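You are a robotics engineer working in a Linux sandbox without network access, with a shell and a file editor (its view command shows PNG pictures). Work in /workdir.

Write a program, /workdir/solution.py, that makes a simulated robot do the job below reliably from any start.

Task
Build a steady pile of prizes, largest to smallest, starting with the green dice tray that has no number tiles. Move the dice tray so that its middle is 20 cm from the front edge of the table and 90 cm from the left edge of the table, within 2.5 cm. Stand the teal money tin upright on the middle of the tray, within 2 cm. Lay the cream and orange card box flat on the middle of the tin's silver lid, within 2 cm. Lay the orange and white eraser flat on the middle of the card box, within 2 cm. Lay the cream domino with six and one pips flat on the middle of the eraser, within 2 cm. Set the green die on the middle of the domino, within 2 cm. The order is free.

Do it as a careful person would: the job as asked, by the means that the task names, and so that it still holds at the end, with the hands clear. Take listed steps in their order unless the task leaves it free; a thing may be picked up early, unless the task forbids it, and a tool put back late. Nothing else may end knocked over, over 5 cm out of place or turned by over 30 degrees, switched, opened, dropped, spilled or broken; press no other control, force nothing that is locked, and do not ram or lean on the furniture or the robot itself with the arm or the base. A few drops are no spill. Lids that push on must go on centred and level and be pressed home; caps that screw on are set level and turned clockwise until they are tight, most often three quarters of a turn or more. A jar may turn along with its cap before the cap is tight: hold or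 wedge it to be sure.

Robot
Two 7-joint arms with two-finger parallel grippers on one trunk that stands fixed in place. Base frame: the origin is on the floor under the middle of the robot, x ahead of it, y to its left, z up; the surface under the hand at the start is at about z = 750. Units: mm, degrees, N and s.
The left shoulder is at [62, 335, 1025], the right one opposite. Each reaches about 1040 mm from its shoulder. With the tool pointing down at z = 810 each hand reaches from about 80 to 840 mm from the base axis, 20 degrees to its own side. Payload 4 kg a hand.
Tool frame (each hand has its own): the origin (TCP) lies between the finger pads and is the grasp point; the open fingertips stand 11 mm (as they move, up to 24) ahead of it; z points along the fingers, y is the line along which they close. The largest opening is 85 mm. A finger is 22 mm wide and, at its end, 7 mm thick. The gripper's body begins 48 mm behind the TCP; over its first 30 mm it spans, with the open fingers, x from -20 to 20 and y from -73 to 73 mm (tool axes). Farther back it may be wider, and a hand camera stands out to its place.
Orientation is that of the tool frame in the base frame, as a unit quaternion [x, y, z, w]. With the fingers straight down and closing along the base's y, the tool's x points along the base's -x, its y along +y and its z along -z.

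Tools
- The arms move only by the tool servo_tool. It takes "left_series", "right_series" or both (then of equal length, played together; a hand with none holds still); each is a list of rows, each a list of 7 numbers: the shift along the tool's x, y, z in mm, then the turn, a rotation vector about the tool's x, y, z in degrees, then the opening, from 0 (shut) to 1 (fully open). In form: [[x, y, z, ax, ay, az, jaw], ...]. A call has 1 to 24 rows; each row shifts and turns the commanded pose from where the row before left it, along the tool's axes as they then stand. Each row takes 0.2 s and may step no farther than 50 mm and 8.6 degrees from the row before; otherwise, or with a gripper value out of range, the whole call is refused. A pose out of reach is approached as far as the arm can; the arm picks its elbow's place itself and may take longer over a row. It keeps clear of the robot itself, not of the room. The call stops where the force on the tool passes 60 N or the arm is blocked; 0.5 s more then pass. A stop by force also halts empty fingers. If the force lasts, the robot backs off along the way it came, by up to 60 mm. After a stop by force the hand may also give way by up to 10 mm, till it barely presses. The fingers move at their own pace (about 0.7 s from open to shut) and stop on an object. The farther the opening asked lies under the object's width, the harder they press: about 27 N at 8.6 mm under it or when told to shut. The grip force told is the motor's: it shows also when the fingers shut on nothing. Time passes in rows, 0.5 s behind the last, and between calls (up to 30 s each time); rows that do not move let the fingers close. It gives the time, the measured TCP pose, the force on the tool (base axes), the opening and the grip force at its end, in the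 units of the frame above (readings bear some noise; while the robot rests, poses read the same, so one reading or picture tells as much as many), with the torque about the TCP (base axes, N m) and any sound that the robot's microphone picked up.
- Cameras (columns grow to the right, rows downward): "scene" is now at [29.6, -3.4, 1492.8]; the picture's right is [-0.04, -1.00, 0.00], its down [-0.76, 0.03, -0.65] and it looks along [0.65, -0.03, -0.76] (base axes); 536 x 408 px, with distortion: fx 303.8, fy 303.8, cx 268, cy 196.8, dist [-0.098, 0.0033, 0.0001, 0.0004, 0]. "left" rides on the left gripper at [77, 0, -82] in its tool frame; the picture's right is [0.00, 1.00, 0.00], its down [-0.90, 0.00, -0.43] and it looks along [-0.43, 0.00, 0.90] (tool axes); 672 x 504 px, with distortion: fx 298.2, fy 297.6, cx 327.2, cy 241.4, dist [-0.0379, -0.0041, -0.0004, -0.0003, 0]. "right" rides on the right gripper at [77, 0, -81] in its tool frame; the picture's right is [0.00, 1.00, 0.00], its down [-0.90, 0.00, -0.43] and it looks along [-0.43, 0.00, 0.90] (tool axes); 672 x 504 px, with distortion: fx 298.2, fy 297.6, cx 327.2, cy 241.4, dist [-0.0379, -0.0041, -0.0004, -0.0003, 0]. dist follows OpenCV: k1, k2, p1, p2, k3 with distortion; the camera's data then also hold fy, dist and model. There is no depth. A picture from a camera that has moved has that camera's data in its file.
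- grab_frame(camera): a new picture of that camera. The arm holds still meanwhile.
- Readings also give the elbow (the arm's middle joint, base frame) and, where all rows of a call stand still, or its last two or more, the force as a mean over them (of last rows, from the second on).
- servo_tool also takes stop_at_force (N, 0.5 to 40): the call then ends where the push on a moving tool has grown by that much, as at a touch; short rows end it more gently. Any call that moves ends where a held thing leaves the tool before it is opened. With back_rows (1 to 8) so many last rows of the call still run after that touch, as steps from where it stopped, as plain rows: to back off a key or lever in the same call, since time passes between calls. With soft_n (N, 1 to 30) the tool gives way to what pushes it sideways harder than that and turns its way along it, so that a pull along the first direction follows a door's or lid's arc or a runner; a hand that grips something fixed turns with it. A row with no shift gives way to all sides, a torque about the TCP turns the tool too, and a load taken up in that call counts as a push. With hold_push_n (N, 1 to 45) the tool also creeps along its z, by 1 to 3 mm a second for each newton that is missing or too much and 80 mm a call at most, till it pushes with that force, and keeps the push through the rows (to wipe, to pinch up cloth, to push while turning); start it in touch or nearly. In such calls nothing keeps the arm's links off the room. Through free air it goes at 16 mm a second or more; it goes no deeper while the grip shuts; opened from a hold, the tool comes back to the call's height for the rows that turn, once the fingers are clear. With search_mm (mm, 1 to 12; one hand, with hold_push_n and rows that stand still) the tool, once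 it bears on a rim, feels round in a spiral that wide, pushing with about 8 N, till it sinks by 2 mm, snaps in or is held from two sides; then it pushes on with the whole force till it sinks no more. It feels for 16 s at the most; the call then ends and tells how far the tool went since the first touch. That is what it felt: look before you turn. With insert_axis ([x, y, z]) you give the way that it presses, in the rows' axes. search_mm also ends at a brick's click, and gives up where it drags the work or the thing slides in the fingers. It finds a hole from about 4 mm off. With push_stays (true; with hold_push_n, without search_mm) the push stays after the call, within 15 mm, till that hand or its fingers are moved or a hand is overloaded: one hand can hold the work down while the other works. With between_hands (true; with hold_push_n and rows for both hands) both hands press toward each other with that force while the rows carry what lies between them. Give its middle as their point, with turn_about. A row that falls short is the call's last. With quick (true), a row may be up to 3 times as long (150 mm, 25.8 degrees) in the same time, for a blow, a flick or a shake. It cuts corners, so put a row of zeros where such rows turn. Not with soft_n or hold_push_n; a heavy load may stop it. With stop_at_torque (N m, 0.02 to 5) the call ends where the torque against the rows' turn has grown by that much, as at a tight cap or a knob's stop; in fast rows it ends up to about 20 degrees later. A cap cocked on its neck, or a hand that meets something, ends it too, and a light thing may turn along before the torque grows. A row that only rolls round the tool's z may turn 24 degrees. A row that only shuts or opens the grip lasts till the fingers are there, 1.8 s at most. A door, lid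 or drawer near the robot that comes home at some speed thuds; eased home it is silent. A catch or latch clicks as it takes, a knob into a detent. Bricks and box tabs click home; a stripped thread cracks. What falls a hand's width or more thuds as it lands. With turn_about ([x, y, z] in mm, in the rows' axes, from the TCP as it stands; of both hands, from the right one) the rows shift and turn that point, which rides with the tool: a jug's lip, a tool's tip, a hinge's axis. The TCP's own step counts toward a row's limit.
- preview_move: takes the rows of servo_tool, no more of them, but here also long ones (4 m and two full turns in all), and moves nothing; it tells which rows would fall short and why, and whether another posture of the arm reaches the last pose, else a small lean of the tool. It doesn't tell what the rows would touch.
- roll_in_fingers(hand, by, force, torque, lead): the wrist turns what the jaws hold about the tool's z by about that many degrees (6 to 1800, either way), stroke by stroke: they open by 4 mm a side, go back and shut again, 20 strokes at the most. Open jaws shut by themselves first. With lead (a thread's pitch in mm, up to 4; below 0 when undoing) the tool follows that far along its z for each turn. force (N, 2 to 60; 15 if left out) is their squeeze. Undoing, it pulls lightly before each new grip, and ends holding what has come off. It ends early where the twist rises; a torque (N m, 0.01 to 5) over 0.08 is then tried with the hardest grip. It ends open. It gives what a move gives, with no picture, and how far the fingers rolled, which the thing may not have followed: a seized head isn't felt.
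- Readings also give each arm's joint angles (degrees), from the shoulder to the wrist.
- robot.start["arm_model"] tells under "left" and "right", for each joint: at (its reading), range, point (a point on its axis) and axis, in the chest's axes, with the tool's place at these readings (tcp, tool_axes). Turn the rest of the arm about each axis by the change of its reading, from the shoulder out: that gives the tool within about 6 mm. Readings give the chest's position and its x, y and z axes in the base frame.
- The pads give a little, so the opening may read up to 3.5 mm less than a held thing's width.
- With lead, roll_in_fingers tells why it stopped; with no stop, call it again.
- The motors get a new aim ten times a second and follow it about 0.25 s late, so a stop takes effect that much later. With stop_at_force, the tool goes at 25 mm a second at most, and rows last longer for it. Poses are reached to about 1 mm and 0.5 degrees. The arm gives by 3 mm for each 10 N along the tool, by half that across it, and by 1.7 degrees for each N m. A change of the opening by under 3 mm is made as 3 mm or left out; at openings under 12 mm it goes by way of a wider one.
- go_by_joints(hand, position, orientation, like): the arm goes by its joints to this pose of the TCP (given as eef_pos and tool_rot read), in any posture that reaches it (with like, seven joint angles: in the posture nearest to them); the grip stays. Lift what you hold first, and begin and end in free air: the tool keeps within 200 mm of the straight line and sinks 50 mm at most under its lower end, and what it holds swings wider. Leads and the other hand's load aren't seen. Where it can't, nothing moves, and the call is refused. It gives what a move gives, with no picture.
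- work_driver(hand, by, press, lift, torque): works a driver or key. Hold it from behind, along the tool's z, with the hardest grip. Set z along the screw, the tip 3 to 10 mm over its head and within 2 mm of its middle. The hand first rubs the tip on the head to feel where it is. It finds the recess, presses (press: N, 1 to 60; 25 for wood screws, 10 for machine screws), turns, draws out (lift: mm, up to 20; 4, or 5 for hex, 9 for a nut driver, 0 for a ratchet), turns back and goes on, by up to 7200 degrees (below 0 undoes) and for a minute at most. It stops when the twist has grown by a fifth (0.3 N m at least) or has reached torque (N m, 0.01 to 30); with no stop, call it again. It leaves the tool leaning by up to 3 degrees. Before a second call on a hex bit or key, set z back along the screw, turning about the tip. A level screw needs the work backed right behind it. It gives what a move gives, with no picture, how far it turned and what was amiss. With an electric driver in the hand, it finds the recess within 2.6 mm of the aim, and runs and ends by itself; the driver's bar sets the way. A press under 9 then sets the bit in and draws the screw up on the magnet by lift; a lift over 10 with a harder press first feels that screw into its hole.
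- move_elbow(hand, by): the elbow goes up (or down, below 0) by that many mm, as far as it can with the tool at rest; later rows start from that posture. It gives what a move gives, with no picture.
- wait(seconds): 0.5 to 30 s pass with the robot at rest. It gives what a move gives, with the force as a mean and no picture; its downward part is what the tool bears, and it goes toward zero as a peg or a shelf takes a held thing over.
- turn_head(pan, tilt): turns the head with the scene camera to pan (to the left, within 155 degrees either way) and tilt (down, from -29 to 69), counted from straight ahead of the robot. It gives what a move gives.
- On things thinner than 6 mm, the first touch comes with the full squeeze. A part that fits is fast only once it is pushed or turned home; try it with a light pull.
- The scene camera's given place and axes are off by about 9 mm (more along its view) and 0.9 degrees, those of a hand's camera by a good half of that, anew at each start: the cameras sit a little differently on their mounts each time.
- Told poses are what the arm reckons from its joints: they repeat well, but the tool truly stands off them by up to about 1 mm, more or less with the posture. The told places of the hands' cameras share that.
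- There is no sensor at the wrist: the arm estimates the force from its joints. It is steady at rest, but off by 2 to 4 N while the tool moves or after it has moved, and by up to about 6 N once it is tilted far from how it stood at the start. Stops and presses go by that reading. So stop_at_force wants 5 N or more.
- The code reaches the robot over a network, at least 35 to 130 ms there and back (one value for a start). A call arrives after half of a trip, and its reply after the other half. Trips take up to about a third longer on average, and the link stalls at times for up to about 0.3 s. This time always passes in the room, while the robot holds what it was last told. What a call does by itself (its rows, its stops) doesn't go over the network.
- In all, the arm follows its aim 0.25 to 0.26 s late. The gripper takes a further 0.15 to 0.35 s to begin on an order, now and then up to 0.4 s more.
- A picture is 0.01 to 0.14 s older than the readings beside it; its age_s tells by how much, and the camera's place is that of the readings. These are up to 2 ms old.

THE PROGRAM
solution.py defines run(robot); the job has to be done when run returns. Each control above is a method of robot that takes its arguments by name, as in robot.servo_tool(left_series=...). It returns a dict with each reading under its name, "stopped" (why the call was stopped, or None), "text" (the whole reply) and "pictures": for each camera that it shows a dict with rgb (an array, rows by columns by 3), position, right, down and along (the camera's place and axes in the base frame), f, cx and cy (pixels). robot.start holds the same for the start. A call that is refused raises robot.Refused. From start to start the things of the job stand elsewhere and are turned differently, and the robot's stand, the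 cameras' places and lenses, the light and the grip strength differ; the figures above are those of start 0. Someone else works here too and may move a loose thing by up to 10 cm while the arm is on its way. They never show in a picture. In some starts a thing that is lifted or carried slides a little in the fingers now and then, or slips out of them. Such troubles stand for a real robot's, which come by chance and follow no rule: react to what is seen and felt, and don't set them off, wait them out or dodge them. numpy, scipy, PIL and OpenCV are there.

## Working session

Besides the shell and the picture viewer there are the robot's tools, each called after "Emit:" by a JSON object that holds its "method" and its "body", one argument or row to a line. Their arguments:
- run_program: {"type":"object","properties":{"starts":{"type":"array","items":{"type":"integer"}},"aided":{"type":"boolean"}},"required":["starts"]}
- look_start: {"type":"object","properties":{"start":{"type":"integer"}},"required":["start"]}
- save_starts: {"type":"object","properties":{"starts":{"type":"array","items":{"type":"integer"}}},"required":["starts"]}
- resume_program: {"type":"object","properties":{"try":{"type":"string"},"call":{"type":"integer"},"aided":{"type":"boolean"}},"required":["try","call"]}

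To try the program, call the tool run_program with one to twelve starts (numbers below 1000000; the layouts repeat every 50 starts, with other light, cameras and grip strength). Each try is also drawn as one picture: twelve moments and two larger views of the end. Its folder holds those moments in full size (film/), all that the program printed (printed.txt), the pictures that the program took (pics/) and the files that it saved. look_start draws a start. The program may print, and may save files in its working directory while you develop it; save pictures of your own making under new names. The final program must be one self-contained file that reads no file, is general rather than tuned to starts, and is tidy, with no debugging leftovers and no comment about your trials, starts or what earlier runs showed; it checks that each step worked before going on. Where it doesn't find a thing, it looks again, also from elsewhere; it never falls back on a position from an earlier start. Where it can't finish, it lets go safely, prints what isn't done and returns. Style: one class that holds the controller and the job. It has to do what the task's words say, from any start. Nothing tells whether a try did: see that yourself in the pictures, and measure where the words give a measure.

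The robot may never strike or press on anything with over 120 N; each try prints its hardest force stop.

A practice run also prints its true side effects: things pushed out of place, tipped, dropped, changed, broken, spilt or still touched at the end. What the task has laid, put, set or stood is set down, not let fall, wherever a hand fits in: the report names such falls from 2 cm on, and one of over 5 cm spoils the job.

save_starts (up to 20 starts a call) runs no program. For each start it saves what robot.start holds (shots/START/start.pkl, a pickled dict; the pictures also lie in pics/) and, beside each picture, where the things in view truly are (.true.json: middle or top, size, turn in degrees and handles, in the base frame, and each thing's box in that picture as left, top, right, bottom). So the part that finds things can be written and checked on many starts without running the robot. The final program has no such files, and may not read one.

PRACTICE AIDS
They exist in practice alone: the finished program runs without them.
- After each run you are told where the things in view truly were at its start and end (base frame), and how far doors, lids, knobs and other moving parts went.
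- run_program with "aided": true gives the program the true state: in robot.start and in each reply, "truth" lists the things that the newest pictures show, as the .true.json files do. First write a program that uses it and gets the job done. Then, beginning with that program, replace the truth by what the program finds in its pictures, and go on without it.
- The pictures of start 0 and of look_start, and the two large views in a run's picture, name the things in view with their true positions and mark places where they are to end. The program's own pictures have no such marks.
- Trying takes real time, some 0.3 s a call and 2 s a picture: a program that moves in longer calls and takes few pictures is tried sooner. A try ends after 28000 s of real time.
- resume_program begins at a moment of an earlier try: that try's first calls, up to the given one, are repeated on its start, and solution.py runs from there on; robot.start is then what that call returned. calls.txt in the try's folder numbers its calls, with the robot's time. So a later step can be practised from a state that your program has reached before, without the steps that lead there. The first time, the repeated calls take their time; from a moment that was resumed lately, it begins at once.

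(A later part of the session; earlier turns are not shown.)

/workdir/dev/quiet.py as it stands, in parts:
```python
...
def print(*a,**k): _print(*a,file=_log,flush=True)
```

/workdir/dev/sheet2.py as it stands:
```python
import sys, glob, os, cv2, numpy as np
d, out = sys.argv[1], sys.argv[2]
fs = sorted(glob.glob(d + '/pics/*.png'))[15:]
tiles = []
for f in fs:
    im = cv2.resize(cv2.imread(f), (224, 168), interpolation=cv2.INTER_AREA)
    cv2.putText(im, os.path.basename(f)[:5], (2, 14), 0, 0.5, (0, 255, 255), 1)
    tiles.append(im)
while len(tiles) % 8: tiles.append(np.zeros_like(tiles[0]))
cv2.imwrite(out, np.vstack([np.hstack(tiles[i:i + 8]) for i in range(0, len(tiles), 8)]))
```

View /tmp/s35.png

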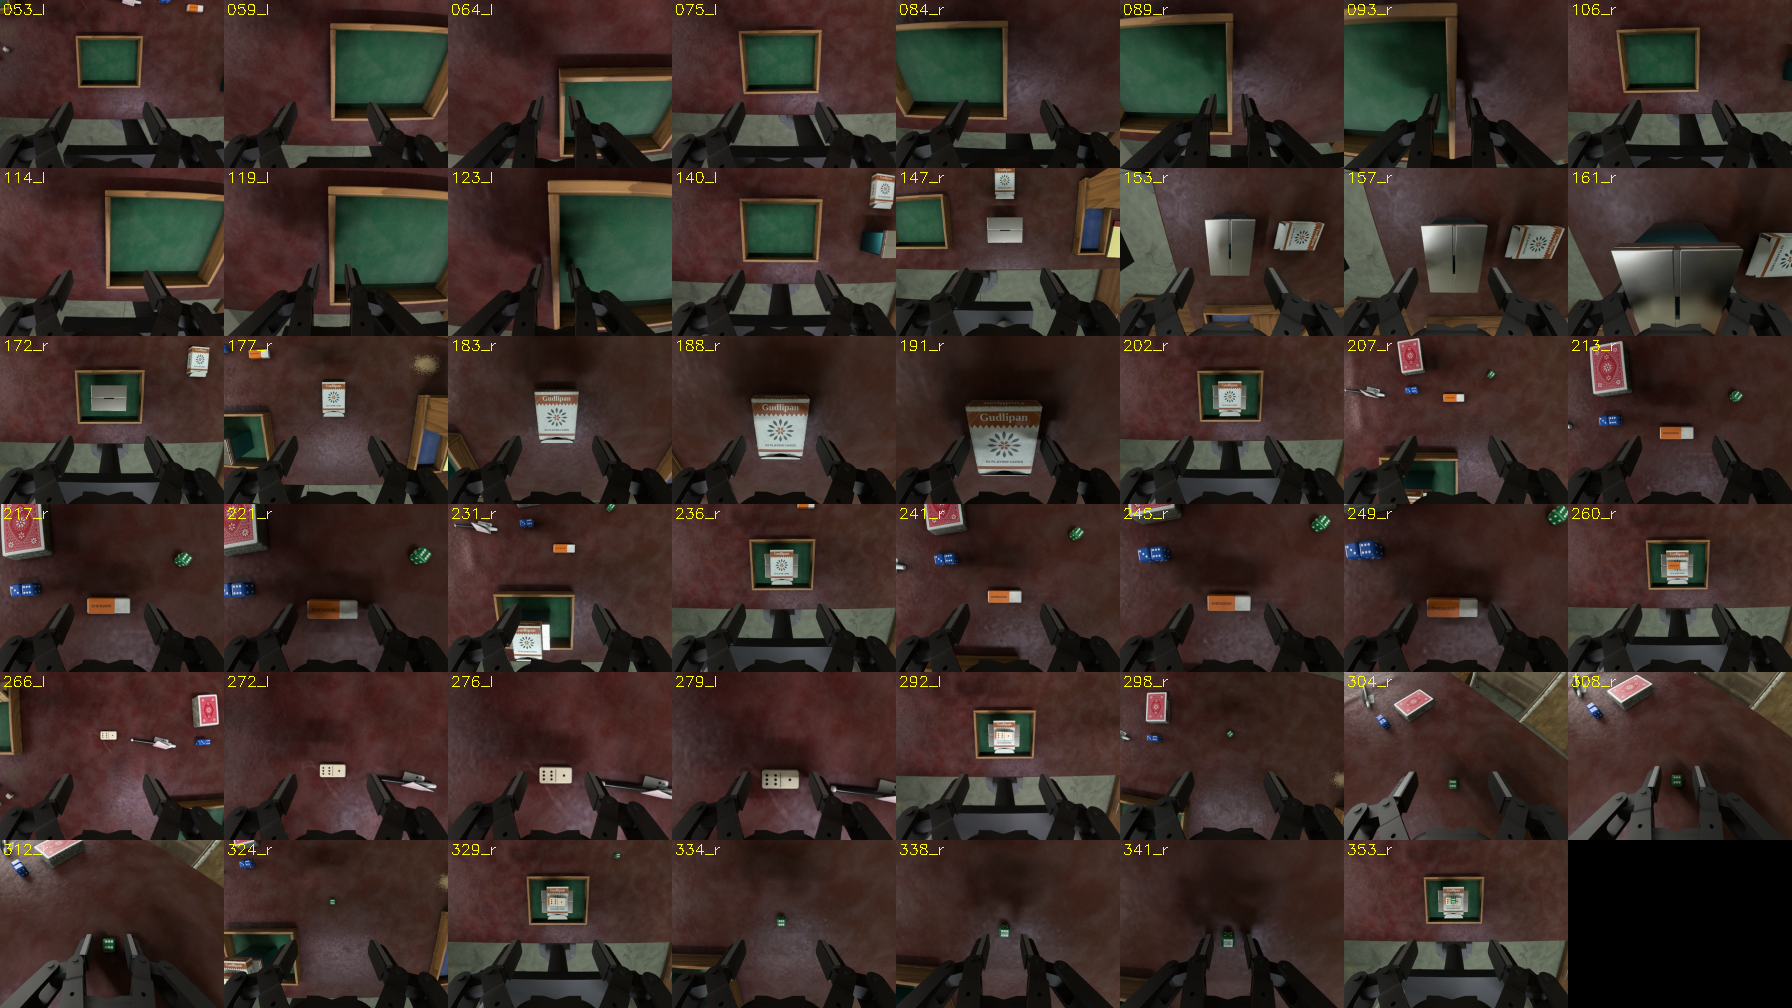

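```bash
cd /workdir; python3 - <<'EOF'
import re
for t in ['035_start32','035_start35','035_start38','035_start41','036_start42','036_start43','036_start48','036_start49','035_start34','035_start40','036_start45']:
    L=[l.split() for l in open(f'runs/{t}/calls.txt')]
    print('==',t)
    prev=0; line=''
    for l in L:
        n=int(l[0]); tt=float(l[1]); c=l[3]
        if n>40:
            if c=='preview_move': print(line); line=f'[{n}]V '
            elif c=='servo_tool': line+=f'{n}:{tt-prev:.1f} '
            elif c=='grab_frame': line+='P '
            elif c=='go_by_joints': line+='g '
        prev=tt
    print(line)
EOF
```

```text
== 035_start32
g 42:0.9 P g 46:1.7 
[47]V P 50:2.7 51:2.4 P 54:4.9 P 57:2.3 58:1.2 59:2.1 60:1.3 61:1.2 62:1.8 63:1.2 64:2.1 65:1.6 66:1.7 g 68:0.8 P 71:4.8 g g 74:0.9 P 77:1.4 g 79:1.9 
[80]V P 83:1.4 84:2.2 P 87:5.8 P 90:1.7 91:1.3 92:3.4 93:3.5 94:3.8 95:1.2 96:2.0 97:1.2 98:2.1 99:1.6 g P g 104:1.6 P 107:3.4 g 109:2.6 
[110]V P 113:1.3 114:2.3 P 117:3.5 P 120:2.5 121:3.2 122:3.9 123:4.5 124:1.4 125:2.1 126:1.4 g P g 131:1.0 P 134:2.3 g 136:2.0 
[137]V P 140:1.2 141:2.3 P 144:2.8 P 147:1.8 148:1.2 149:3.1 150:1.4 151:2.2 152:2.2 g 154:1.1 P 157:3.4 g P g 162:1.8 
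[163]V P 166:1.3 167:2.2 P 170:2.9 P 173:1.9 174:1.4 175:3.3 176:4.3 177:1.3 178:2.0 179:1.1 g P g g 185:1.1 P 188:2.8 g 190:2.0 
[191]V P 194:1.8 195:2.5 P 198:2.8 P 201:2.1 202:1.2 203:3.7 204:3.8 205:4.4 206:1.2 207:2.0 208:1.2 209:1.3 g P g g 215:1.4 P 218:2.4 g 220:1.8 
[221]V P 224:1.6 225:2.5 P 228:3.0 P 231:1.4 232:1.2 233:4.1 234:4.3 235:1.2 236:2.1 237:0.8 238:1.6 g P g 
== 035_start35
g 42:0.8 P g 46:1.6 
[47]V P 50:2.5 51:2.4 P 54:1.7 55:2.0 56:1.8 57:1.4 g 59:1.2 P 62:2.0 g g 65:2.1 
[66]V P 69:2.5 70:2.4 P 73:4.8 P 76:2.5 77:2.5 78:2.0 79:1.2 80:2.0 81:1.4 82:1.8 g 84:0.8 P 87:2.3 g g 90:1.6 
[91]V P 94:2.4 95:2.3 P 98:4.8 P 101:2.4 102:2.1 103:2.4 104:2.0 105:3.6 106:1.2 107:1.9 108:1.2 109:2.0 110:1.8 111:1.8 g 113:0.8 P 116:4.6 g g 119:0.9 P g 123:1.6 
[124]V P 127:1.2 128:2.3 P 131:5.8 P 134:1.7 135:1.2 136:4.8 137:3.9 138:1.4 139:2.0 140:1.6 g P g 145:0.8 P 148:1.7 g 150:2.0 
[151]V P 154:1.3 155:2.4 P 158:3.5 P 161:2.1 162:1.3 163:5.2 164:4.0 165:1.2 166:2.0 167:1.2 g P g 172:1.0 P 175:3.9 g 177:2.0 
[178]V P 181:1.2 182:2.2 P 185:2.9 P 188:1.8 189:1.2 190:2.2 191:1.2 192:2.0 193:1.6 g 195:1.0 P 198:3.3 g P g 203:2.0 
[204]V P 207:1.2 208:2.4 P 211:2.8 P 214:1.8 215:1.2 216:4.0 217:4.0 218:1.3 219:2.0 220:1.0 g P g g 226:1.2 P 229:2.2 g 231:1.8 
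[232]V P 235:1.8 236:2.4 P 239:2.7 P 242:1.9 243:1.2 244:3.4 245:3.5 246:4.4 247:1.2 248:2.0 249:1.2 250:1.0 g P g g 256:1.4 P 259:2.3 g 261:2.4 
[262]V P 265:1.5 266:2.4 P 269:3.0 P 272:1.5 273:1.3 274:2.8 275:4.4 276:1.2 277:2.0 278:2.0 279:1.4 g 281:1.1 P 284:1.9 g P g 289:2.0 
[290]V P 293:1.7 294:2.4 P 297:3.0 P 300:1.7 301:1.3 302:4.8 303:4.1 304:1.2 305:2.0 306:0.8 307:1.6 g P g 
== 035_start38
g 42:0.7 P g g 47:2.0 
[48]V P 51:2.6 52:2.4 P 55:4.7 P 58:2.2 59:1.4 60:2.4 61:4.1 62:1.2 63:1.9 64:1.8 65:1.5 g 67:0.8 P 70:4.6 g 72:0.8 P g 76:1.3 
[77]V P 80:1.2 81:2.4 P 84:5.7 P 87:1.7 88:1.1 89:4.6 90:3.5 91:1.1 92:2.0 93:1.7 g P g 98:1.0 P 101:1.5 g 103:1.9 
[104]V P 107:1.2 108:2.4 P 111:3.6 P 114:2.3 115:2.6 116:3.1 117:3.2 118:3.7 119:1.3 120:2.0 121:1.2 g P g 126:0.9 P 129:3.8 g 131:1.8 
[132]V P 135:1.2 136:2.3 P 139:1.2 140:2.0 141:1.7 g 143:1.1 P 146:3.5 g P g g 152:1.8 
[153]V P 156:1.7 157:2.3 P 160:2.7 P 163:1.8 164:2.5 165:3.0 166:3.7 167:1.1 168:1.9 169:1.1 170:1.4 g P g 175:0.9 P 178:2.0 g 180:1.7 
[181]V P 184:1.6 185:2.4 P 188:2.6 P 191:1.6 192:1.2 193:4.9 194:4.3 195:1.3 196:2.0 197:0.9 198:1.2 g P g 203:1.0 P 206:1.7 g g 209:2.2 
[210]V P 213:1.5 214:2.4 P 217:2.8 P 220:1.5 221:1.2 222:3.1 223:3.2 224:3.9 225:1.4 226:1.9 227:0.8 228:1.5 g P g 
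== 035_start41
P g 44:1.6 
[45]V P 48:2.4 49:2.2 P 52:4.8 P 55:2.2 56:1.8 57:3.6 58:3.5 59:4.3 60:1.4 61:1.9 62:2.1 63:1.6 g 65:1.1 P 68:4.3 g g 71:0.8 P g 75:1.3 
[76]V P 79:1.2 80:2.3 P 83:5.8 P 86:1.8 87:1.3 88:4.9 89:4.0 90:1.2 91:1.9 92:1.6 g P g 97:1.0 P 100:2.1 g 102:1.8 
[103]V P 106:1.2 107:2.4 P 110:3.8 P 113:2.4 114:1.2 115:3.3 116:3.4 117:4.3 118:1.2 119:1.9 120:1.2 g P g g 126:1.1 P 129:14.1 g 131:2.5 P 134:2.8 135:3.6 136:3.9 137:4.6 138:0.7 139:2.0 140:2.1 141:1.7 g 143:1.2 P 146:1.7 g P g 151:2.7 
[152]V P 155:1.9 156:3.0 P 159:2.8 P 162:1.7 163:1.8 164:5.2 165:3.8 166:1.3 167:2.0 168:1.1 g P g 173:1.2 P 176:3.1 g 178:2.6 
[179]V P 182:1.6 183:2.2 P 186:2.7 P 189:1.8 190:1.2 191:3.4 192:3.3 193:4.6 194:1.3 195:2.0 196:0.9 197:1.2 g P g g 203:1.5 P 206:2.3 g 208:3.5 
[209]V P 212:2.2 213:2.1 P 216:2.9 P 219:1.5 220:1.2 221:3.2 222:4.5 223:1.2 224:1.9 225:2.0 226:1.7 g 228:1.0 P 231:2.0 g P g 236:1.9 
[237]V P 240:1.5 241:2.4 P 244:3.0 P 247:1.5 248:1.2 249:4.5 250:4.4 251:1.4 252:1.9 253:0.8 254:1.6 g P g 
== 036_start42
g 42:0.8 P g 46:1.6 
[47]V P 50:2.5 51:2.3 P 54:4.9 P 57:2.2 58:1.1 59:2.4 60:4.3 61:1.2 62:2.0 63:1.7 64:1.6 g 66:0.8 P 69:4.3 g g 72:0.7 P g 76:1.4 
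[77]V P 80:1.2 81:2.2 P 84:5.9 P 87:1.8 88:1.2 89:4.6 90:4.0 91:1.0 92:1.9 93:1.8 g P 97:7.4 g 99:1.3 P 102:2.3 g 104:2.3 
[105]V P 108:1.2 109:2.4 P 112:3.7 P 115:2.2 116:1.2 117:3.9 118:1.0 119:1.9 120:1.6 g 122:0.8 P 125:2.6 g P g 130:2.0 
[131]V P 134:1.2 135:2.4 P 138:3.5 P 141:1.9 142:1.1 143:4.2 144:4.2 145:1.5 146:2.0 147:1.2 g P g 152:0.9 P 155:3.4 g 157:1.9 
[158]V P 161:1.2 162:2.3 P 165:2.8 P 168:1.7 169:1.2 170:4.2 171:3.5 172:1.2 173:2.7 174:1.2 g P g g 180:1.0 P 183:2.1 g 185:1.8 
[186]V P 189:1.7 190:2.2 P 193:2.7 P 196:1.9 197:1.3 198:5.4 199:4.4 200:1.3 201:2.0 202:1.0 203:1.3 g P g g 209:1.4 P 212:1.5 g 214:1.7 
[215]V P 218:1.5 219:2.1 P 222:2.9 P 225:1.5 226:1.4 227:5.3 228:4.1 229:1.3 230:2.0 231:0.8 232:1.6 g P g 
== 036_start43
41:0.7 P g 45:1.7 
[46]V P 49:2.4 50:2.3 P 53:4.8 P 56:2.1 57:2.4 58:3.8 59:4.0 60:1.4 61:1.9 62:2.0 63:1.5 g 65:0.9 P 68:4.8 g 70:0.7 P g g 75:1.6 
[76]V P 79:1.2 80:2.4 P 83:5.8 P 86:1.6 87:1.1 88:3.4 89:3.7 90:1.2 91:1.9 92:1.6 g P g 97:0.9 P 100:2.3 g 102:1.8 
[103]V P 106:1.2 107:2.3 P 110:3.6 P 113:2.3 114:1.2 115:4.7 116:3.8 117:1.3 118:2.0 119:1.1 g P g 124:1.0 P 127:4.0 g 129:1.7 
[130]V P 133:1.1 134:2.2 P 137:2.7 P 140:1.8 141:1.3 142:3.5 143:4.5 144:1.2 145:1.9 146:1.7 g P g g 152:0.9 P 155:5.1 g 157:1.9 
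[158]V P 161:1.5 162:2.1 P 165:1.3 166:1.9 167:2.3 168:1.9 g 170:1.0 P 173:4.3 g P g 178:1.9 
[179]V P 182:1.8 183:2.5 P 186:2.6 P 189:1.9 190:1.2 191:4.1 192:4.6 193:1.1 194:2.0 195:0.9 196:1.2 g P g g 202:1.5 P 205:1.8 g 207:2.5 
[208]V P 211:1.4 212:2.2 P 215:2.9 P 218:1.4 219:2.0 220:5.3 221:4.4 222:1.1 223:2.0 224:0.7 225:1.4 g P g 
== 036_start48
P g 44:1.5 
[45]V P 48:2.4 49:2.2 P 52:4.8 P 55:2.0 56:1.3 57:2.5 58:4.3 59:1.1 60:2.0 61:2.0 62:1.5 g 64:1.0 P 67:4.5 g g 70:0.8 P g 74:1.3 
[75]V P 78:1.2 79:2.3 P 82:5.8 P 85:2.2 86:1.8 87:3.2 88:3.6 89:1.2 90:1.9 91:1.8 g P g 96:1.2 P 99:3.0 g 101:1.7 
[102]V P 105:1.7 106:2.3 P 109:3.3 P 112:1.6 113:3.2 114:3.1 115:3.2 116:3.6 117:1.2 118:1.9 119:1.2 120:0.8 g P g 125:1.4 P 128:3.6 g 130:1.7 
[131]V P 134:1.2 135:2.1 P 138:3.0 P 141:1.7 142:1.2 143:4.3 144:4.4 145:1.3 146:2.0 147:0.9 g P g g 153:1.2 P 156:2.2 g 158:1.7 
[159]V P 162:2.4 g 164:1.0 P 167:1.8 g P g 172:1.9 
[173]V P 176:1.7 177:2.4 P 180:2.7 P 183:1.9 184:1.2 185:3.2 186:3.1 187:4.4 188:1.2 189:2.0 190:0.9 191:1.2 g P g g 197:1.2 P 200:1.6 g 202:1.8 
[203]V P 206:1.5 207:2.4 P 210:2.9 P 213:1.5 214:1.3 215:3.2 216:3.1 217:4.5 218:1.4 219:1.9 220:0.8 221:1.3 g P g 
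== 036_start49
g 42:0.8 P g 46:1.5 
[47]V P 50:2.4 51:2.4 P 54:4.8 P 57:2.2 58:2.1 59:4.6 60:1.2 61:1.1 62:1.7 63:1.2 64:1.9 65:1.6 66:1.6 g 68:0.9 P 71:4.5 g 73:0.8 P g g 78:1.8 
[79]V P 82:1.2 83:2.2 P 86:5.8 P 89:1.5 90:1.2 91:4.3 92:4.0 93:1.2 94:2.0 95:1.7 g P 99:7.8 g 101:1.4 P 104:2.1 g 106:2.3 
[107]V P 110:1.2 111:2.2 P 114:3.5 P 117:1.6 118:2.2 119:3.3 120:1.4 121:2.0 122:1.5 g 124:0.7 P 127:2.8 g P g 132:1.8 
[133]V P 136:1.2 137:2.3 P 140:3.3 P 143:2.3 144:1.2 145:3.4 146:4.0 147:1.4 148:1.9 149:1.2 g P g g 155:1.0 P 158:2.4 g 160:2.5 
[161]V P 164:2.3 165:2.7 P 168:2.8 P 171:1.5 172:2.6 173:5.0 174:4.1 175:1.1 176:2.0 177:1.0 178:1.2 g P g 183:1.0 P 186:2.7 g 188:2.2 
[189]V P 192:1.7 193:2.4 P 196:2.7 P 199:1.9 200:1.2 201:3.6 202:3.5 203:4.0 204:1.2 205:2.0 206:1.0 207:1.3 g P g 212:0.9 P 215:1.6 g g 218:2.2 
[219]V P 222:1.5 223:2.3 P 226:2.9 P 229:1.3 230:1.2 231:4.9 232:4.5 233:1.4 234:2.0 235:0.8 236:1.6 g P g 
== 035_start34
41:0.8 P g 45:1.5 
[46]V P 49:2.4 50:2.4 P 53:4.9 P 56:2.0 57:1.2 58:3.3 59:4.1 60:1.2 61:2.0 62:2.1 63:1.3 g 65:1.2 P 68:4.5 g g 71:0.7 P g 75:1.4 
[76]V P 79:1.1 80:2.4 P 83:5.8 P 86:1.9 87:1.1 88:4.0 89:3.7 90:1.1 91:2.0 92:1.6 g P g 97:1.0 P 100:2.1 g 102:1.7 
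[103]V P 106:1.2 107:2.4 P 110:3.6 P 113:1.7 114:1.9 115:5.0 116:4.6 117:1.1 118:2.0 119:1.2 g P g 124:1.0 P 127:3.5 g 129:1.7 
[130]V P 133:1.1 134:2.2 P 137:3.0 P 140:1.7 141:1.2 142:4.1 143:4.5 144:1.2 145:2.0 146:0.9 g P g g 152:0.9 P 155:2.1 g 157:1.9 
[158]V P 161:1.8 162:2.3 P 165:2.7 P 168:2.0 169:1.1 170:5.4 171:4.4 172:1.2 173:1.9 174:1.0 175:1.2 g P g g 181:1.0 P 184:1.8 g 186:2.4 
[187]V P 190:1.5 191:2.2 P 194:3.0 P 197:1.5 198:1.2 199:3.2 200:4.5 201:1.2 202:1.9 203:2.0 204:1.3 g 206:1.0 P 209:2.0 g P g 214:1.7 
[215]V P 218:1.4 219:2.2 P 222:2.9 P 225:1.4 226:1.2 227:4.4 228:4.1 229:1.3 230:2.0 231:0.7 232:1.6 g P g 
== 035_start40
41:1.1 P g 45:1.7 
[46]V P 49:2.4 50:2.3 P 53:4.9 P 56:2.0 57:1.2 58:3.5 59:4.3 60:1.2 61:1.9 62:1.8 63:1.6 g 65:0.7 P 68:4.3 g g 71:0.8 P g 75:1.4 
[76]V P 79:1.2 80:2.4 P 83:5.9 P 86:1.6 87:1.1 88:4.8 89:3.8 90:1.1 91:2.1 92:1.6 g P 96:8.0 g 98:1.5 P 101:2.6 g 103:2.2 
[104]V P 107:1.3 108:2.3 P 111:3.7 P 114:1.6 115:1.2 116:3.9 117:4.0 118:4.4 119:1.5 120:2.0 121:1.1 g P g g 127:1.0 P 130:3.7 g 132:1.9 
[133]V P 136:1.1 137:2.1 P 140:2.9 P 143:1.8 144:1.2 145:4.3 146:4.6 147:1.4 148:1.9 149:1.0 g P g 154:1.2 P 157:4.3 g 159:3.7 
[160]V P 163:2.5 164:2.1 P 167:2.7 P 170:1.9 171:1.9 172:3.5 173:4.7 174:1.1 175:2.0 176:2.2 177:1.1 g 179:1.0 P 182:4.8 g P g 187:1.7 
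[188]V P 191:1.6 192:2.4 P 195:2.7 P 198:1.7 199:1.2 200:4.5 201:4.1 202:1.2 203:1.9 204:1.0 205:1.1 g P g g 211:1.4 P 214:1.6 g 216:1.8 
[217]V P 220:1.4 221:2.4 P 224:2.9 P 227:1.5 228:1.2 229:3.5 230:3.6 231:4.4 232:1.1 233:2.0 234:0.8 235:1.3 g P g 
== 036_start45
g 42:1.1 P g 46:1.7 
[47]V P 50:2.4 51:2.4 P 54:4.8 P 57:2.1 58:1.2 59:3.4 60:4.5 61:1.2 62:2.0 63:1.7 64:1.6 g 66:0.7 P 69:4.5 g g P g 75:1.4 
[76]V P 79:1.2 80:2.4 P 83:5.8 P 86:1.7 87:1.2 88:4.5 89:4.1 90:1.2 91:2.0 92:1.6 g P 96:8.1 g 98:1.3 P 101:2.4 g 103:2.5 
[104]V P 107:1.2 108:2.3 P 111:3.4 P 114:1.6 115:1.3 116:3.6 117:3.6 118:4.3 119:1.2 120:2.0 121:1.2 g P g 126:0.9 P 129:2.2 g 131:1.9 
[132]V P 135:1.2 136:2.4 P 139:2.7 P 142:1.5 143:1.2 144:4.5 145:4.1 146:1.1 147:2.0 148:0.9 g P g g 154:1.0 P 157:2.2 g 159:1.9 
[160]V P 163:1.8 164:2.3 P 167:2.7 P 170:1.6 171:1.2 172:5.2 173:3.8 174:1.3 175:2.0 176:1.0 177:1.2 g P g g 183:1.6 P 186:2.5 g 188:2.3 
[189]V P 192:1.5 193:2.6 P 196:2.9 P 199:1.6 200:1.1 201:3.6 202:4.6 203:1.3 204:2.0 205:2.0 206:1.3 g 208:0.9 P 211:1.8 g P g 216:1.8 
[217]V P 220:1.5 221:2.2 P 224:2.9 P 227:1.5 228:1.2 229:4.1 230:4.5 231:1.3 232:2.0 233:0.8 234:1.5 g P g 
```

```bash
cd /workdir; python3 dev/sheet2.py runs/035_start41 /tmp/s41.png; md5sum solution.py dev/main.py; cp solution.py dev/final_backup.py
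```

```text
a0018c4d25dde437731f701e75927072  solution.py
a0018c4d25dde437731f701e75927072  dev/main.py
```

View /tmp/s41.png

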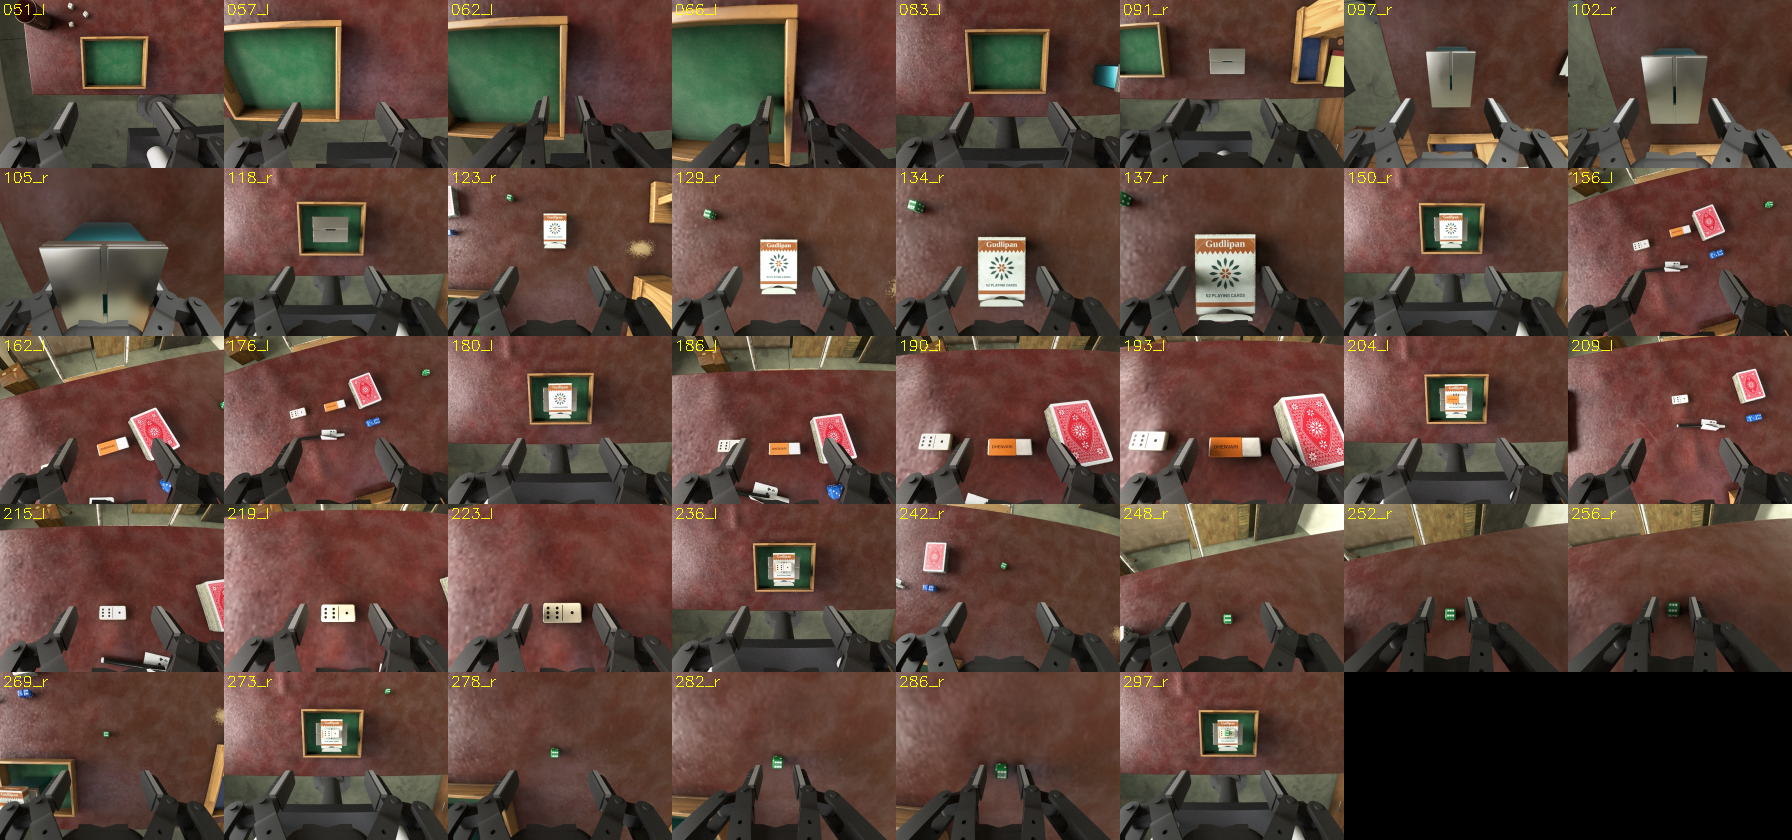

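```bash
cd /workdir; cat > solution.py <<'EOF'
def run(robot):
    print("stopped:", robot.start["stopped"])
    print(robot.start["text"][:700])
EOF
```

```text
(no output)
```

Emit:
{"method": "resume_program", "body": {
  "try": "035_start32",
  "call": 149
}}

```text
start 32: the program ran to its end; ended at 269 s after 0 calls; force stops 0; side effects: none; picture: runs/037_start32/film.png
truly, at the start (base frame, mm): dice tray middle [551.0, 118.0, 769.0], turned -90.0 degrees; table front top [515.0, 0.0, 750.0], turned -90.0 degrees; money tin middle [505.0, -434.0, 793.0], turned -90.0 degrees; dice tray top [551.0, 118.0, 756.0], turned -92.0 degrees; card box middle [792.0, -145.0, 760.0], turned -90.0 degrees; money tin lid middle [505.0, -434.0, 835.0], turned -90.0 degrees; eraser middle [861.0, -101.0, 756.0], turned -90.0 degrees; domino middle [914.0, 306.0, 754.0], turned -90.0 degrees; green die middle [653.0, -212.0, 758.0], turned 141.0 degrees; dice tower middle [580.0, -660.0, 865.0], turned -90.0 degrees; card box tongue middle [742.0, -145.0, 769.0], turned to -7.1 degrees (shut 0.0, open 95.0); paper drawer middle [578.0, -550.0, 643.0], slid to 0.0 (shut 0.0, open 300.0)
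truly, at the end (base frame, mm): dice tray middle [565.0, -1.0, 769.0], turned -90.0 degrees; table front top [515.0, 0.0, 750.0], turned -90.0 degrees; money tin middle [565.0, 1.0, 799.0], turned -91.0 degrees; dice tray top [565.0, -1.0, 756.0], turned -92.0 degrees; card box middle [565.0, 2.0, 857.0], turned -90.0 degrees; money tin lid middle [565.0, 1.0, 841.0], turned -91.0 degrees; eraser middle [730.0, -56.0, 756.0], turned -91.0 degrees; domino middle [914.0, 306.0, 754.0], turned -90.0 degrees; green die middle [653.0, -212.0, 758.0], turned 141.0 degrees; card box tongue middle [514.0, 2.0, 866.0], turned to -6.4 degrees (shut 0.0, open 95.0); blue die middle [862.0, 8.0, 759.0], turned -86.0 degrees; blue die middle [861.0, 27.0, 759.0], turned -83.0 degrees; pen cap middle [850.0, 124.0, 756.0], turned 77.0 degrees; folded card leaf middle [851.0, 153.0, 764.0], turned to 0.6 degrees (shut -50.0, open 120.0); folded card middle [858.0, 151.0, 750.0], turned -104.0 degrees; playing card middle [957.0, 16.0, 771.0], turned -83.0 degrees
truly, parts that move: card box tongue turns from 0 (shut) to 95 (open) degrees: -7.1 at the start, -7.1 to -6.4 on the way, -6.4 at the end; paper drawer slides from 0 (shut) to 300 (open) mm: 0 at the start, 0 to 0 on the way, 0 at the end; dice cage turns from 0 (shut) to 180 (open) degrees: 0 at the start, 0 to 0 on the way, 0 at the end; folded card leaf turns from -50 (shut) to 120 (open) degrees: 0.6 at the start, 0.6 to 0.6 on the way, 0.6 at the end; number nine tile turns from 0 (shut) to 118 (open) degrees: -0 at the start, -0 to -0 on the way, -0 at the end; number eight tile turns from 0 (shut) to 118 (open) degrees: -0 at the start, -0 to -0 on the way, -0 at the end; dice drawer slides from 0 (shut) to 300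 (open) mm: 0 at the start, 0 to 0 on the way, 0 at the end
stopped: stopped in row 12 (right hand): the held thing left the tool; the commanded pose is now the measured one
clock: 269.3
left_eef_pos: [400.6, 480.2, 1099.3]
left_tool_rot: [0.996, -0.001, 0.087, -0.001]
left_force: [0.4, -0.8, -0.2]
left_ft_torque: [-0.06, 0.12, 0.08]
left_finger_gap: 85.3
left_gripper_force: 0.0
left_joint angles: [-57.9, 2.9, -31.7, 95.0, -2.9, 73.5, 27.0]
left_elbow: [63.9, 349.1, 1444.9]
right_eef_pos: [685.7, -42.1, 855.1]
right_tool_rot: [0.965, 0.002, 0.262, 0.0]
right_force: [-1.6, 0.5, 0.4]
right_ft_torque: [-0.11, -0.12, -0.13]
right_finger_gap: 52.4
right_gripper_force: 0.0
right_joint angles: [36.7, 46.1, 9.4, 82.3, 19.3, 27.0, -46.8]
right_elbow: [307.0, -152.0, 1316.0]
right joints allow a turn about the tool's z of: [190.0, -250.0]
chest position: [0.2, -0.1, 1024.
```

Emit:
{"method": "resume_program", "body": {
  "try": "035_start35",
  "call": 78
}}

```text
start 35: the program ran to its end; ended at 130 s after 0 calls; force stops 0; side effects: none; picture: runs/038_start35/film.png
truly, at the start (base frame, mm): dice tray middle [627.0, 224.0, 769.0], turned -90.0 degrees; table front top [515.0, 0.0, 750.0], turned -90.0 degrees; money tin middle [537.0, -331.0, 793.0], turned -90.0 degrees; dice tray top [627.0, 224.0, 756.0], turned -92.0 degrees; card box middle [705.0, -330.0, 760.0], turned -90.0 degrees; money tin lid middle [537.0, -331.0, 835.0], turned -90.0 degrees; eraser middle [838.0, -107.0, 756.0], turned -90.0 degrees; domino middle [881.0, 314.0, 754.0], turned -90.0 degrees; green die middle [906.0, -218.0, 758.0], turned -40.0 degrees; card box tongue middle [654.0, -330.0, 769.0], turned to -7.1 degrees (shut 0.0, open 95.0); card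 box flap middle [653.0, -330.0, 758.0], turned to 38.8 degrees (shut 0.0, open 90.0); card box left tab middle [659.0, -302.0, 760.0], turned to 80.0 degrees (shut 90.0, open 95.0); dice tower middle [580.0, -660.0, 865.0], turned -90.0 degrees; folded card leaf middle [851.0, 153.0, 764.0], turned to 0.6 degrees (shut -50.0, open 120.0)
truly, at the end (base frame, mm): dice tray middle [564.0, 152.0, 769.0], turned -89.0 degrees; table front top [515.0, 0.0, 750.0], turned -90.0 degrees; money tin middle [537.0, -331.0, 793.0], turned -90.0 degrees; dice tray top [564.0, 152.0, 756.0], turned -91.0 degrees; card box middle [705.0, -330.0, 760.0], turned -90.0 degrees; money tin lid middle [537.0, -331.0, 835.0], turned -90.0 degrees; eraser middle [838.0, -107.0, 756.0], turned -90.0 degrees; domino middle [881.0, 314.0, 754.0], turned -90.0 degrees; green die middle [906.0, -218.0, 758.0], turned -40.0 degrees; blue die middle [862.0, 8.0, 759.0], turned -86.0 degrees; blue die middle [861.0, 27.0, 759.0], turned -83.0 degrees; card box left tab middle [659.0, -302.0, 760.0], turned to 80.0 degrees (shut 90.0, open 95.0); pen cap middle [850.0, 124.0, 756.0], turned 77.0 degrees; card box tongue middle [654.0, -330.0, 769.0], turned to -7.1 degrees (shut 0.0, open 95.0); card box flap middle [653.0, -330.0, 758.0], turned to 38.8 degrees (shut 0.0, open 90.0); folded card leaf middle [851.0, 153.0, 764.0], turned to 0.6 degrees (shut -50.0, open 120.0)
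truly, parts that move: card box tongue turns from 0 (shut) to 95 (open) degrees: -7.1 at the start, -7.1 to -7.1 on the way, -7.1 at the end; card box flap turns from 0 (shut) to 90 (open) degrees: 38.8 at the start, 38.8 to 38.8 on the way, 38.8 at the end; card box left tab turns from 90 (shut) to 95 (open) degrees: 80 at the start, 80 to 80 on the way, 80 at the end; folded card leaf turns from -50 (shut) to 120 (open) degrees: 0.6 at the start, 0.6 to 0.6 on the way, 0.6 at the end; dice cage turns from 0 (shut) to 180 (open) degrees: 0 at the start, 0 to 0 on the way, 0 at the end; number nine tile turns from 0 (shut) to 118 (open) degrees: -0 at the start, -0 to -0 on the way, -0 at the end; number eight tile turns from 0 (shut) to 118 (open) degrees: -0 at the start, -0 to -0 on the way, -0 at the end; dice drawer slides from 0 (shut) to 300 (open) mm: 0 at the start, 0 to 0 on the way, 0 at the end
stopped: stopped in row 7 (right hand): the held thing left the tool; the commanded pose is now the measured one
clock: 129.5
left_eef_pos: [400.4, 480.1, 1100.1]
left_tool_rot: [0.996, -0.001, 0.088, 0.001]
left_force: [0.7, 0.3, 0.9]
left_ft_torque: [-0.16, 0.31, -0.07]
left_finger_gap: 85.1
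left_gripper_force: 0.0
left_joint angles: [-53.1, 2.6, -26.3, 95.1, -3.6, 73.6, 27.8]
left_elbow: [65.0, 347.1, 1445.0]
right_eef_pos: [564.9, -16.8, 846.5]
right_tool_rot: [1.0, 0.003, -0.001, -0.001]
right_force: [-1.7, -0.1, 0.7]
right_ft_torque: [0.11, -0.22, -0.03]
right_finger_gap: 0.0
right_gripper_force: 31.6
right_joint angles: [33.4, 48.7, 3.6, 69.2, -3.1, 62.3, -29.3]
right_elbow: [327.0, -160.0, 1301.9]
right joints allow a turn about the tool's z of: [170.0, -240.0]
chest position: [-0.0, 0.1, 1024.
```

Emit:
{"method": "resume_program", "body": {
  "try": "035_start35",
  "call": 190
}}

```text
start 35: the program ran to its end; ended at 336 s after 0 calls; force stops 0; side effects: eraser is still touched; dice tray was dropped, not set down; dice tray was let fall 5 cm into its place; picture: runs/039_start35/film.png
truly, at the start (base frame, mm): dice tray middle [627.0, 224.0, 769.0], turned -90.0 degrees; table front top [515.0, 0.0, 750.0], turned -90.0 degrees; money tin middle [537.0, -331.0, 793.0], turned -90.0 degrees; dice tray top [627.0, 224.0, 756.0], turned -92.0 degrees; card box middle [705.0, -330.0, 760.0], turned -90.0 degrees; money tin lid middle [537.0, -331.0, 835.0], turned -90.0 degrees; eraser middle [838.0, -107.0, 756.0], turned -90.0 degrees; domino middle [881.0, 314.0, 754.0], turned -90.0 degrees; green die middle [906.0, -218.0, 758.0], turned -40.0 degrees; card box tongue middle [654.0, -330.0, 769.0], turned to -7.1 degrees (shut 0.0, open 95.0); card box flap middle [653.0, -330.0, 758.0], turned to 38.8 degrees (shut 0.0, open 90.0); card box left tab middle [659.0, -302.0, 760.0], turned to 80.0 degrees (shut 90.0, open 95.0); dice tower middle [580.0, -660.0, 865.0], turned -90.0 degrees; folded card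 leaf middle [851.0, 153.0, 764.0], turned to 0.6 degrees (shut -50.0, open 120.0)
truly, at the end (base frame, mm): dice tray middle [568.0, -4.0, 769.0], turned -90.0 degrees; table front top [515.0, 0.0, 750.0], turned -90.0 degrees; money tin middle [564.0, 2.0, 799.0], turned -90.0 degrees; card box middle [565.0, 2.0, 857.0], turned -90.0 degrees; money tin lid middle [564.0, 2.0, 841.0], turned -90.0 degrees; eraser middle [565.0, 3.0, 887.0], turned -90.0 degrees; domino middle [881.0, 314.0, 754.0], turned -90.0 degrees; card box tongue middle [514.0, 2.0, 866.0], turned to -6.5 degrees (shut 0.0, open 95.0); card box flap middle [513.0, 2.0, 854.0], turned to 39.0 degrees (shut 0.0, open 90.0); blue die middle [861.0, 27.0, 759.0], turned -83.0 degrees; blue die middle [862.0, 8.0, 759.0], turned -86.0 degrees; pen cap middle [850.0, 124.0, 756.0], turned 77.0 degrees; folded card leaf middle [851.0, 153.0, 764.0], turned to 0.6 degrees (shut -50.0, open 120.0); folded card middle [858.0, 151.0, 750.0], turned -104.0 degrees; black sketch pen middle [859.0, 181.0, 755.0], turned 77.0 degrees
truly, parts that move: card box tongue turns from 0 (shut) to 95 (open) degrees: -7.1 at the start, -7.1 to -6.5 on the way, -6.5 at the end; card box flap turns from 0 (shut) to 90 (open) degrees: 38.8 at the start, 38.8 to 39 on the way, 39 at the end; card box left tab turns from 90 (shut) to 95 (open) degrees: 80 at the start, 80 to 80 on the way, 80 at the end; folded card leaf turns from -50 (shut) to 120 (open) degrees: 0.6 at the start, 0.6 to 0.6 on the way, 0.6 at the end; dice drawer slides from 0 (shut) to 300 (open) mm: 0 at the start, 0 to 0 on the way, 0 at the end; paper drawer slides from 0 (shut) to 300 (open) mm: 0 at the start, 0 to 0 on the way, 0 at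 the end
stopped: None
clock: 336.1
left_eef_pos: [400.0, 480.2, 1100.2]
left_tool_rot: [0.996, 0.0, 0.086, -0.002]
left_force: [2.0, 1.8, -0.6]
left_ft_torque: [-0.46, 0.45, -0.05]
left_finger_gap: 85.1
left_gripper_force: 0.0
left_joint angles: [-54.1, 2.6, -27.6, 95.1, -3.2, 73.7, 27.2]
left_elbow: [65.0, 347.1, 1445.0]
right_eef_pos: [560.8, 3.0, 906.7]
right_tool_rot: [0.976, 0.0, 0.218, 0.002]
right_force: [2.3, 0.6, -0.2]
right_ft_torque: [-0.01, 0.19, -0.16]
right_finger_gap: 62.1
right_gripper_force: 34.5
right_joint angles: [50.3, 35.2, 13.1, 90.8, 14.8, 36.3, -51.3]
right_elbow: [220.0, -146.0, 1367.9]
right joints allow a turn about the tool's z of: [180.0, -260.0]
chest position: [-0.0, 0.1, 1024.9]
c
```

Emit:
{"method": "resume_program", "body": {
  "try": "036_start42",
  "call": 117
}}

```text
start 42: the program ran to its end; ended at 204 s after 0 calls; force stops 0; side effects: none; picture: runs/040_start42/film.png
truly, at the start (base frame, mm): dice tray middle [545.0, 211.0, 769.0], turned -90.0 degrees; table front top [515.0, 50.0, 750.0], turned -90.0 degrees; money tin middle [510.0, -263.0, 793.0], turned -90.0 degrees; dice tray top [545.0, 211.0, 756.0], turned -92.0 degrees; card box middle [754.0, -464.0, 760.0], turned -90.0 degrees; money tin lid middle [510.0, -263.0, 835.0], turned -90.0 degrees; eraser middle [798.0, -80.0, 756.0], turned -90.0 degrees; domino middle [786.0, 349.0, 754.0], turned -90.0 degrees; green die middle [707.0, -274.0, 758.0], turned 35.0 degrees; card box left tab middle [708.0, -436.0, 760.0], turned to 80.0 degrees (shut 90.0, open 95.0); card box tongue middle [703.0, -464.0, 769.0], turned to -7.1 degrees (shut 0.0, open 95.0); card box flap middle [702.0, -464.0, 758.0], turned to 38.8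 degrees (shut 0.0, open 90.0); dice tower middle [580.0, -610.0, 865.0], turned -90.0 degrees; paper drawer middle [578.0, -500.0, 643.0], slid to 0.0 (shut 0.0, open 300.0); folded card leaf middle [851.0, 203.0, 764.0], turned to 0.6 degrees (shut -50.0, open 120.0); pen cap middle [850.0, 174.0, 756.0], turned 77.0 degrees
truly, at the end (base frame, mm): dice tray middle [565.0, 52.0, 769.0], turned -90.0 degrees; table front top [515.0, 50.0, 750.0], turned -90.0 degrees; money tin middle [566.0, 53.0, 799.0], turned -90.0 degrees; dice tray top [565.0, 52.0, 756.0], turned -92.0 degrees; card box middle [662.0, -209.0, 760.0], turned -90.0 degrees; money tin lid middle [566.0, 53.0, 841.0], turned -90.0 degrees; eraser middle [798.0, -80.0, 756.0], turned -90.0 degrees; domino middle [786.0, 349.0, 754.0], turned -90.0 degrees; green die middle [707.0, -274.0, 758.0], turned 35.0 degrees; card box tongue middle [610.0, -209.0, 769.0], turned to -7.2 degrees (shut 0.0, open 95.0); card box left tab middle [615.0, -181.0, 760.0], turned to 80.0 degrees (shut 90.0, open 95.0); card box flap middle [609.0, -209.0, 757.0], turned to 42.3 degrees (shut 0.0, open 90.0); blue die middle [862.0, 58.0, 759.0], turned -86.0 degrees; blue die middle [861.0, 77.0, 759.0], turned -83.0 degrees; paper drawer middle [578.0, -500.0, 643.0], slid to 0.0 (shut 0.0, open 300.0); playing card middle [957.0, 66.0, 771.0], turned -83.0 degrees
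truly, parts that move: card box left tab turns from 90 (shut) to 95 (open) degrees: 80 at the start, 80 to 80 on the way, 80 at the end; card box tongue turns from 0 (shut) to 95 (open) degrees: -7.1 at the start, -7.2 to -7 on the way, -7.2 at the end; card box flap turns from 0 (shut) to 90 (open) degrees: 38.8 at the start, 38.8 to 42.3 on the way, 42.3 at the end; paper drawer slides from 0 (shut) to 300 (open) mm: 0 at the start, 0 to 0 on the way, 0 at the end; folded card leaf turns from -50 (shut) to 120 (open) degrees: 0.6 at the start, 0.6 to 0.6 on the way, 0.6 at the end; dice cage turns from 0 (shut) to 180 (open) degrees: 0 at the start, 0 to 0 on the way, 0 at the end; dice drawer slides from 0 (shut) to 300 (open) mm: 0 at the start, 0 to 0 on the way, 0 at the end
stopped: stopped in row 17 (right hand): the held thing left the tool; the commanded pose is now the measured one
clock: 203.9
left_eef_pos: [400.0, 480.1, 1100.1]
left_tool_rot: [0.996, 0.002, 0.085, 0.0]
left_force: [1.1, 0.7, 0.7]
left_ft_torque: [-0.1, 0.14, 0.05]
left_finger_gap: 85.3
left_gripper_force: 0.0
left_joint angles: [-54.4, 2.7, -27.9, 95.0, -3.2, 73.8, 27.2]
left_elbow: [65.1, 347.1, 1445.0]
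right_eef_pos: [655.3, -194.1, 816.3]
right_tool_rot: [0.999, 0.001, 0.043, 0.0]
right_force: [1.3, -1.0, -1.0]
right_ft_torque: [-0.01, 0.06, -0.11]
right_finger_gap: 64.1
right_gripper_force: 0.0
right_joint angles: [18.5, 49.9, 10.1, 73.6, -8.4, 52.5, -7.3]
right_elbow: [367.0, -233.0, 1295.0]
right joints allow a turn about the tool's z of: [200.0, -220.0]
chest position: [0.1, -0.0, 1024.8]
che
```

Emit:
{"method": "resume_program", "body": {
  "try": "036_start49",
  "call": 119
}}

```text
start 49: the program ran to its end; ended at 207 s after 0 calls; force stops 0; side effects: none; picture: runs/041_start49/film.png
truly, at the start (base frame, mm): dice tray middle [429.0, 394.0, 769.0], turned -90.0 degrees; table front top [365.0, 50.0, 750.0], turned -90.0 degrees; money tin middle [445.0, -240.0, 793.0], turned -90.0 degrees; dice tray top [429.0, 394.0, 756.0], turned -92.0 degrees; card box middle [498.0, -350.0, 760.0], turned -90.0 degrees; money tin lid middle [445.0, -240.0, 835.0], turned -90.0 degrees; eraser middle [780.0, 150.0, 756.0], turned -90.0 degrees; domino middle [837.0, 236.0, 754.0], turned -90.0 degrees; green die middle [549.0, -244.0, 758.0], turned -142.0 degrees; card box tongue middle [447.0, -350.0, 769.0], turned to -7.1 degrees (shut 0.0, open 95.0); card box flap middle [446.0, -350.0, 758.0], turned to 38.8 degrees (shut 0.0, open 90.0); folded card leaf middle [701.0, 203.0, 764.0], turned to 0.6 degrees (shut -50.0, open 120.0); pen cap middle [700.0, 174.0, 756.0], turned 77.0 degrees; black sketch pen middle [709.0, 231.0, 755.0], turned 77.0 degrees; folded card middle [708.0, 201.0, 750.0], turned -104.0 degrees; blue die middle [711.0, 77.0, 759.0], turned -83.0 degrees
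truly, at the end (base frame, mm): dice tray middle [418.0, 50.0, 769.0], turned -90.0 degrees; table front top [365.0, 50.0, 750.0], turned -90.0 degrees; money tin middle [417.0, 49.0, 799.0], turned -90.0 degrees; dice tray top [418.0, 50.0, 756.0], turned -92.0 degrees; card box middle [459.0, -143.0, 760.0], turned -94.0 degrees; money tin lid middle [417.0, 49.0, 841.0], turned -90.0 degrees; eraser middle [780.0, 150.0, 756.0], turned -90.0 degrees; domino middle [837.0, 236.0, 754.0], turned -90.0 degrees; green die middle [549.0, -244.0, 758.0], turned -142.0 degrees; card box tongue middle [407.0, -139.0, 769.0], turned to -6.9 degrees (shut 0.0, open 95.0); card box flap middle [406.0, -139.0, 757.0], turned to 43.0 degrees (shut 0.0, open 90.0); blue die middle [712.0, 58.0, 759.0], turned -86.0 degrees; blue die middle [711.0, 77.0, 759.0], turned -83.0 degrees; pen cap middle [700.0, 174.0, 756.0], turned 77.0 degrees; playing card middle [807.0, 66.0, 771.0], turned -83.0 degrees; folded card leaf middle [701.0, 203.0, 764.0], turned to 0.6 degrees (shut -50.0, open 120.0)
truly, parts that move: card box tongue turns from 0 (shut) to 95 (open) degrees: -7.1 at the start, -7.1 to -6.9 on the way, -6.9 at the end; card box flap turns from 0 (shut) to 90 (open) degrees: 38.8 at the start, 38.8 to 43 on the way, 43 at the end; folded card leaf turns from -50 (shut) to 120 (open) degrees: 0.6 at the start, 0.6 to 0.6 on the way, 0.6 at the end; dice cage turns from 0 (shut) to 180 (open) degrees: 0 at the start, 0 to 0 on the way, 0 at the end; number nine tile turns from 0 (shut) to 118 (open) degrees: -0 at the start, -0 to -0 on the way, -0 at the end; number eight tile turns from 0 (shut) to 118 (open) degrees: -0 at the start, -0 to -0 on the way, -0 at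 the end; dice drawer slides from 0 (shut) to 300 (open) mm: 0 at the start, 0 to 0 on the way, 0 at the end; paper drawer slides from 0 (shut) to 300 (open) mm: 0 at the start, 0 to 0 on the way, 0 at the end
stopped: stopped in row 14 (right hand): the held thing left the tool; the commanded pose is now the measured one
clock: 207.2
left_eef_pos: [399.9, 479.8, 1100.4]
left_tool_rot: [0.996, -0.001, 0.088, 0.0]
left_force: [-0.7, 1.1, -1.5]
left_ft_torque: [-0.03, -0.15, -0.15]
left_finger_gap: 85.1
left_gripper_force: 0.0
left_joint angles: [-55.8, 2.6, -29.1, 95.1, -3.4, 73.7, 27.6]
left_elbow: [64.0, 347.0, 1445.1]
right_eef_pos: [449.1, -111.5, 849.1]
right_tool_rot: [1.0, 0.002, 0.002, 0.0]
right_force: [0.5, 1.3, -1.5]
right_ft_torque: [-0.26, -0.02, -0.17]
right_finger_gap: 63.2
right_gripper_force: 0.0
right_joint angles: [10.5, 35.6, -28.0, 102.2, 21.9, 47.6, -48.9]
right_elbow: [299.9, -292.0, 1369.0]
right joints allow a turn about the tool's z of: [200.0, -260.0]
chest position: [-0.1, -0.1, 102
```

```bash
cd /workdir; cp dev/final_backup.py solution.py; md5sum solution.py
```

```text
a0018c4d25dde437731f701e75927072  solution.py
```

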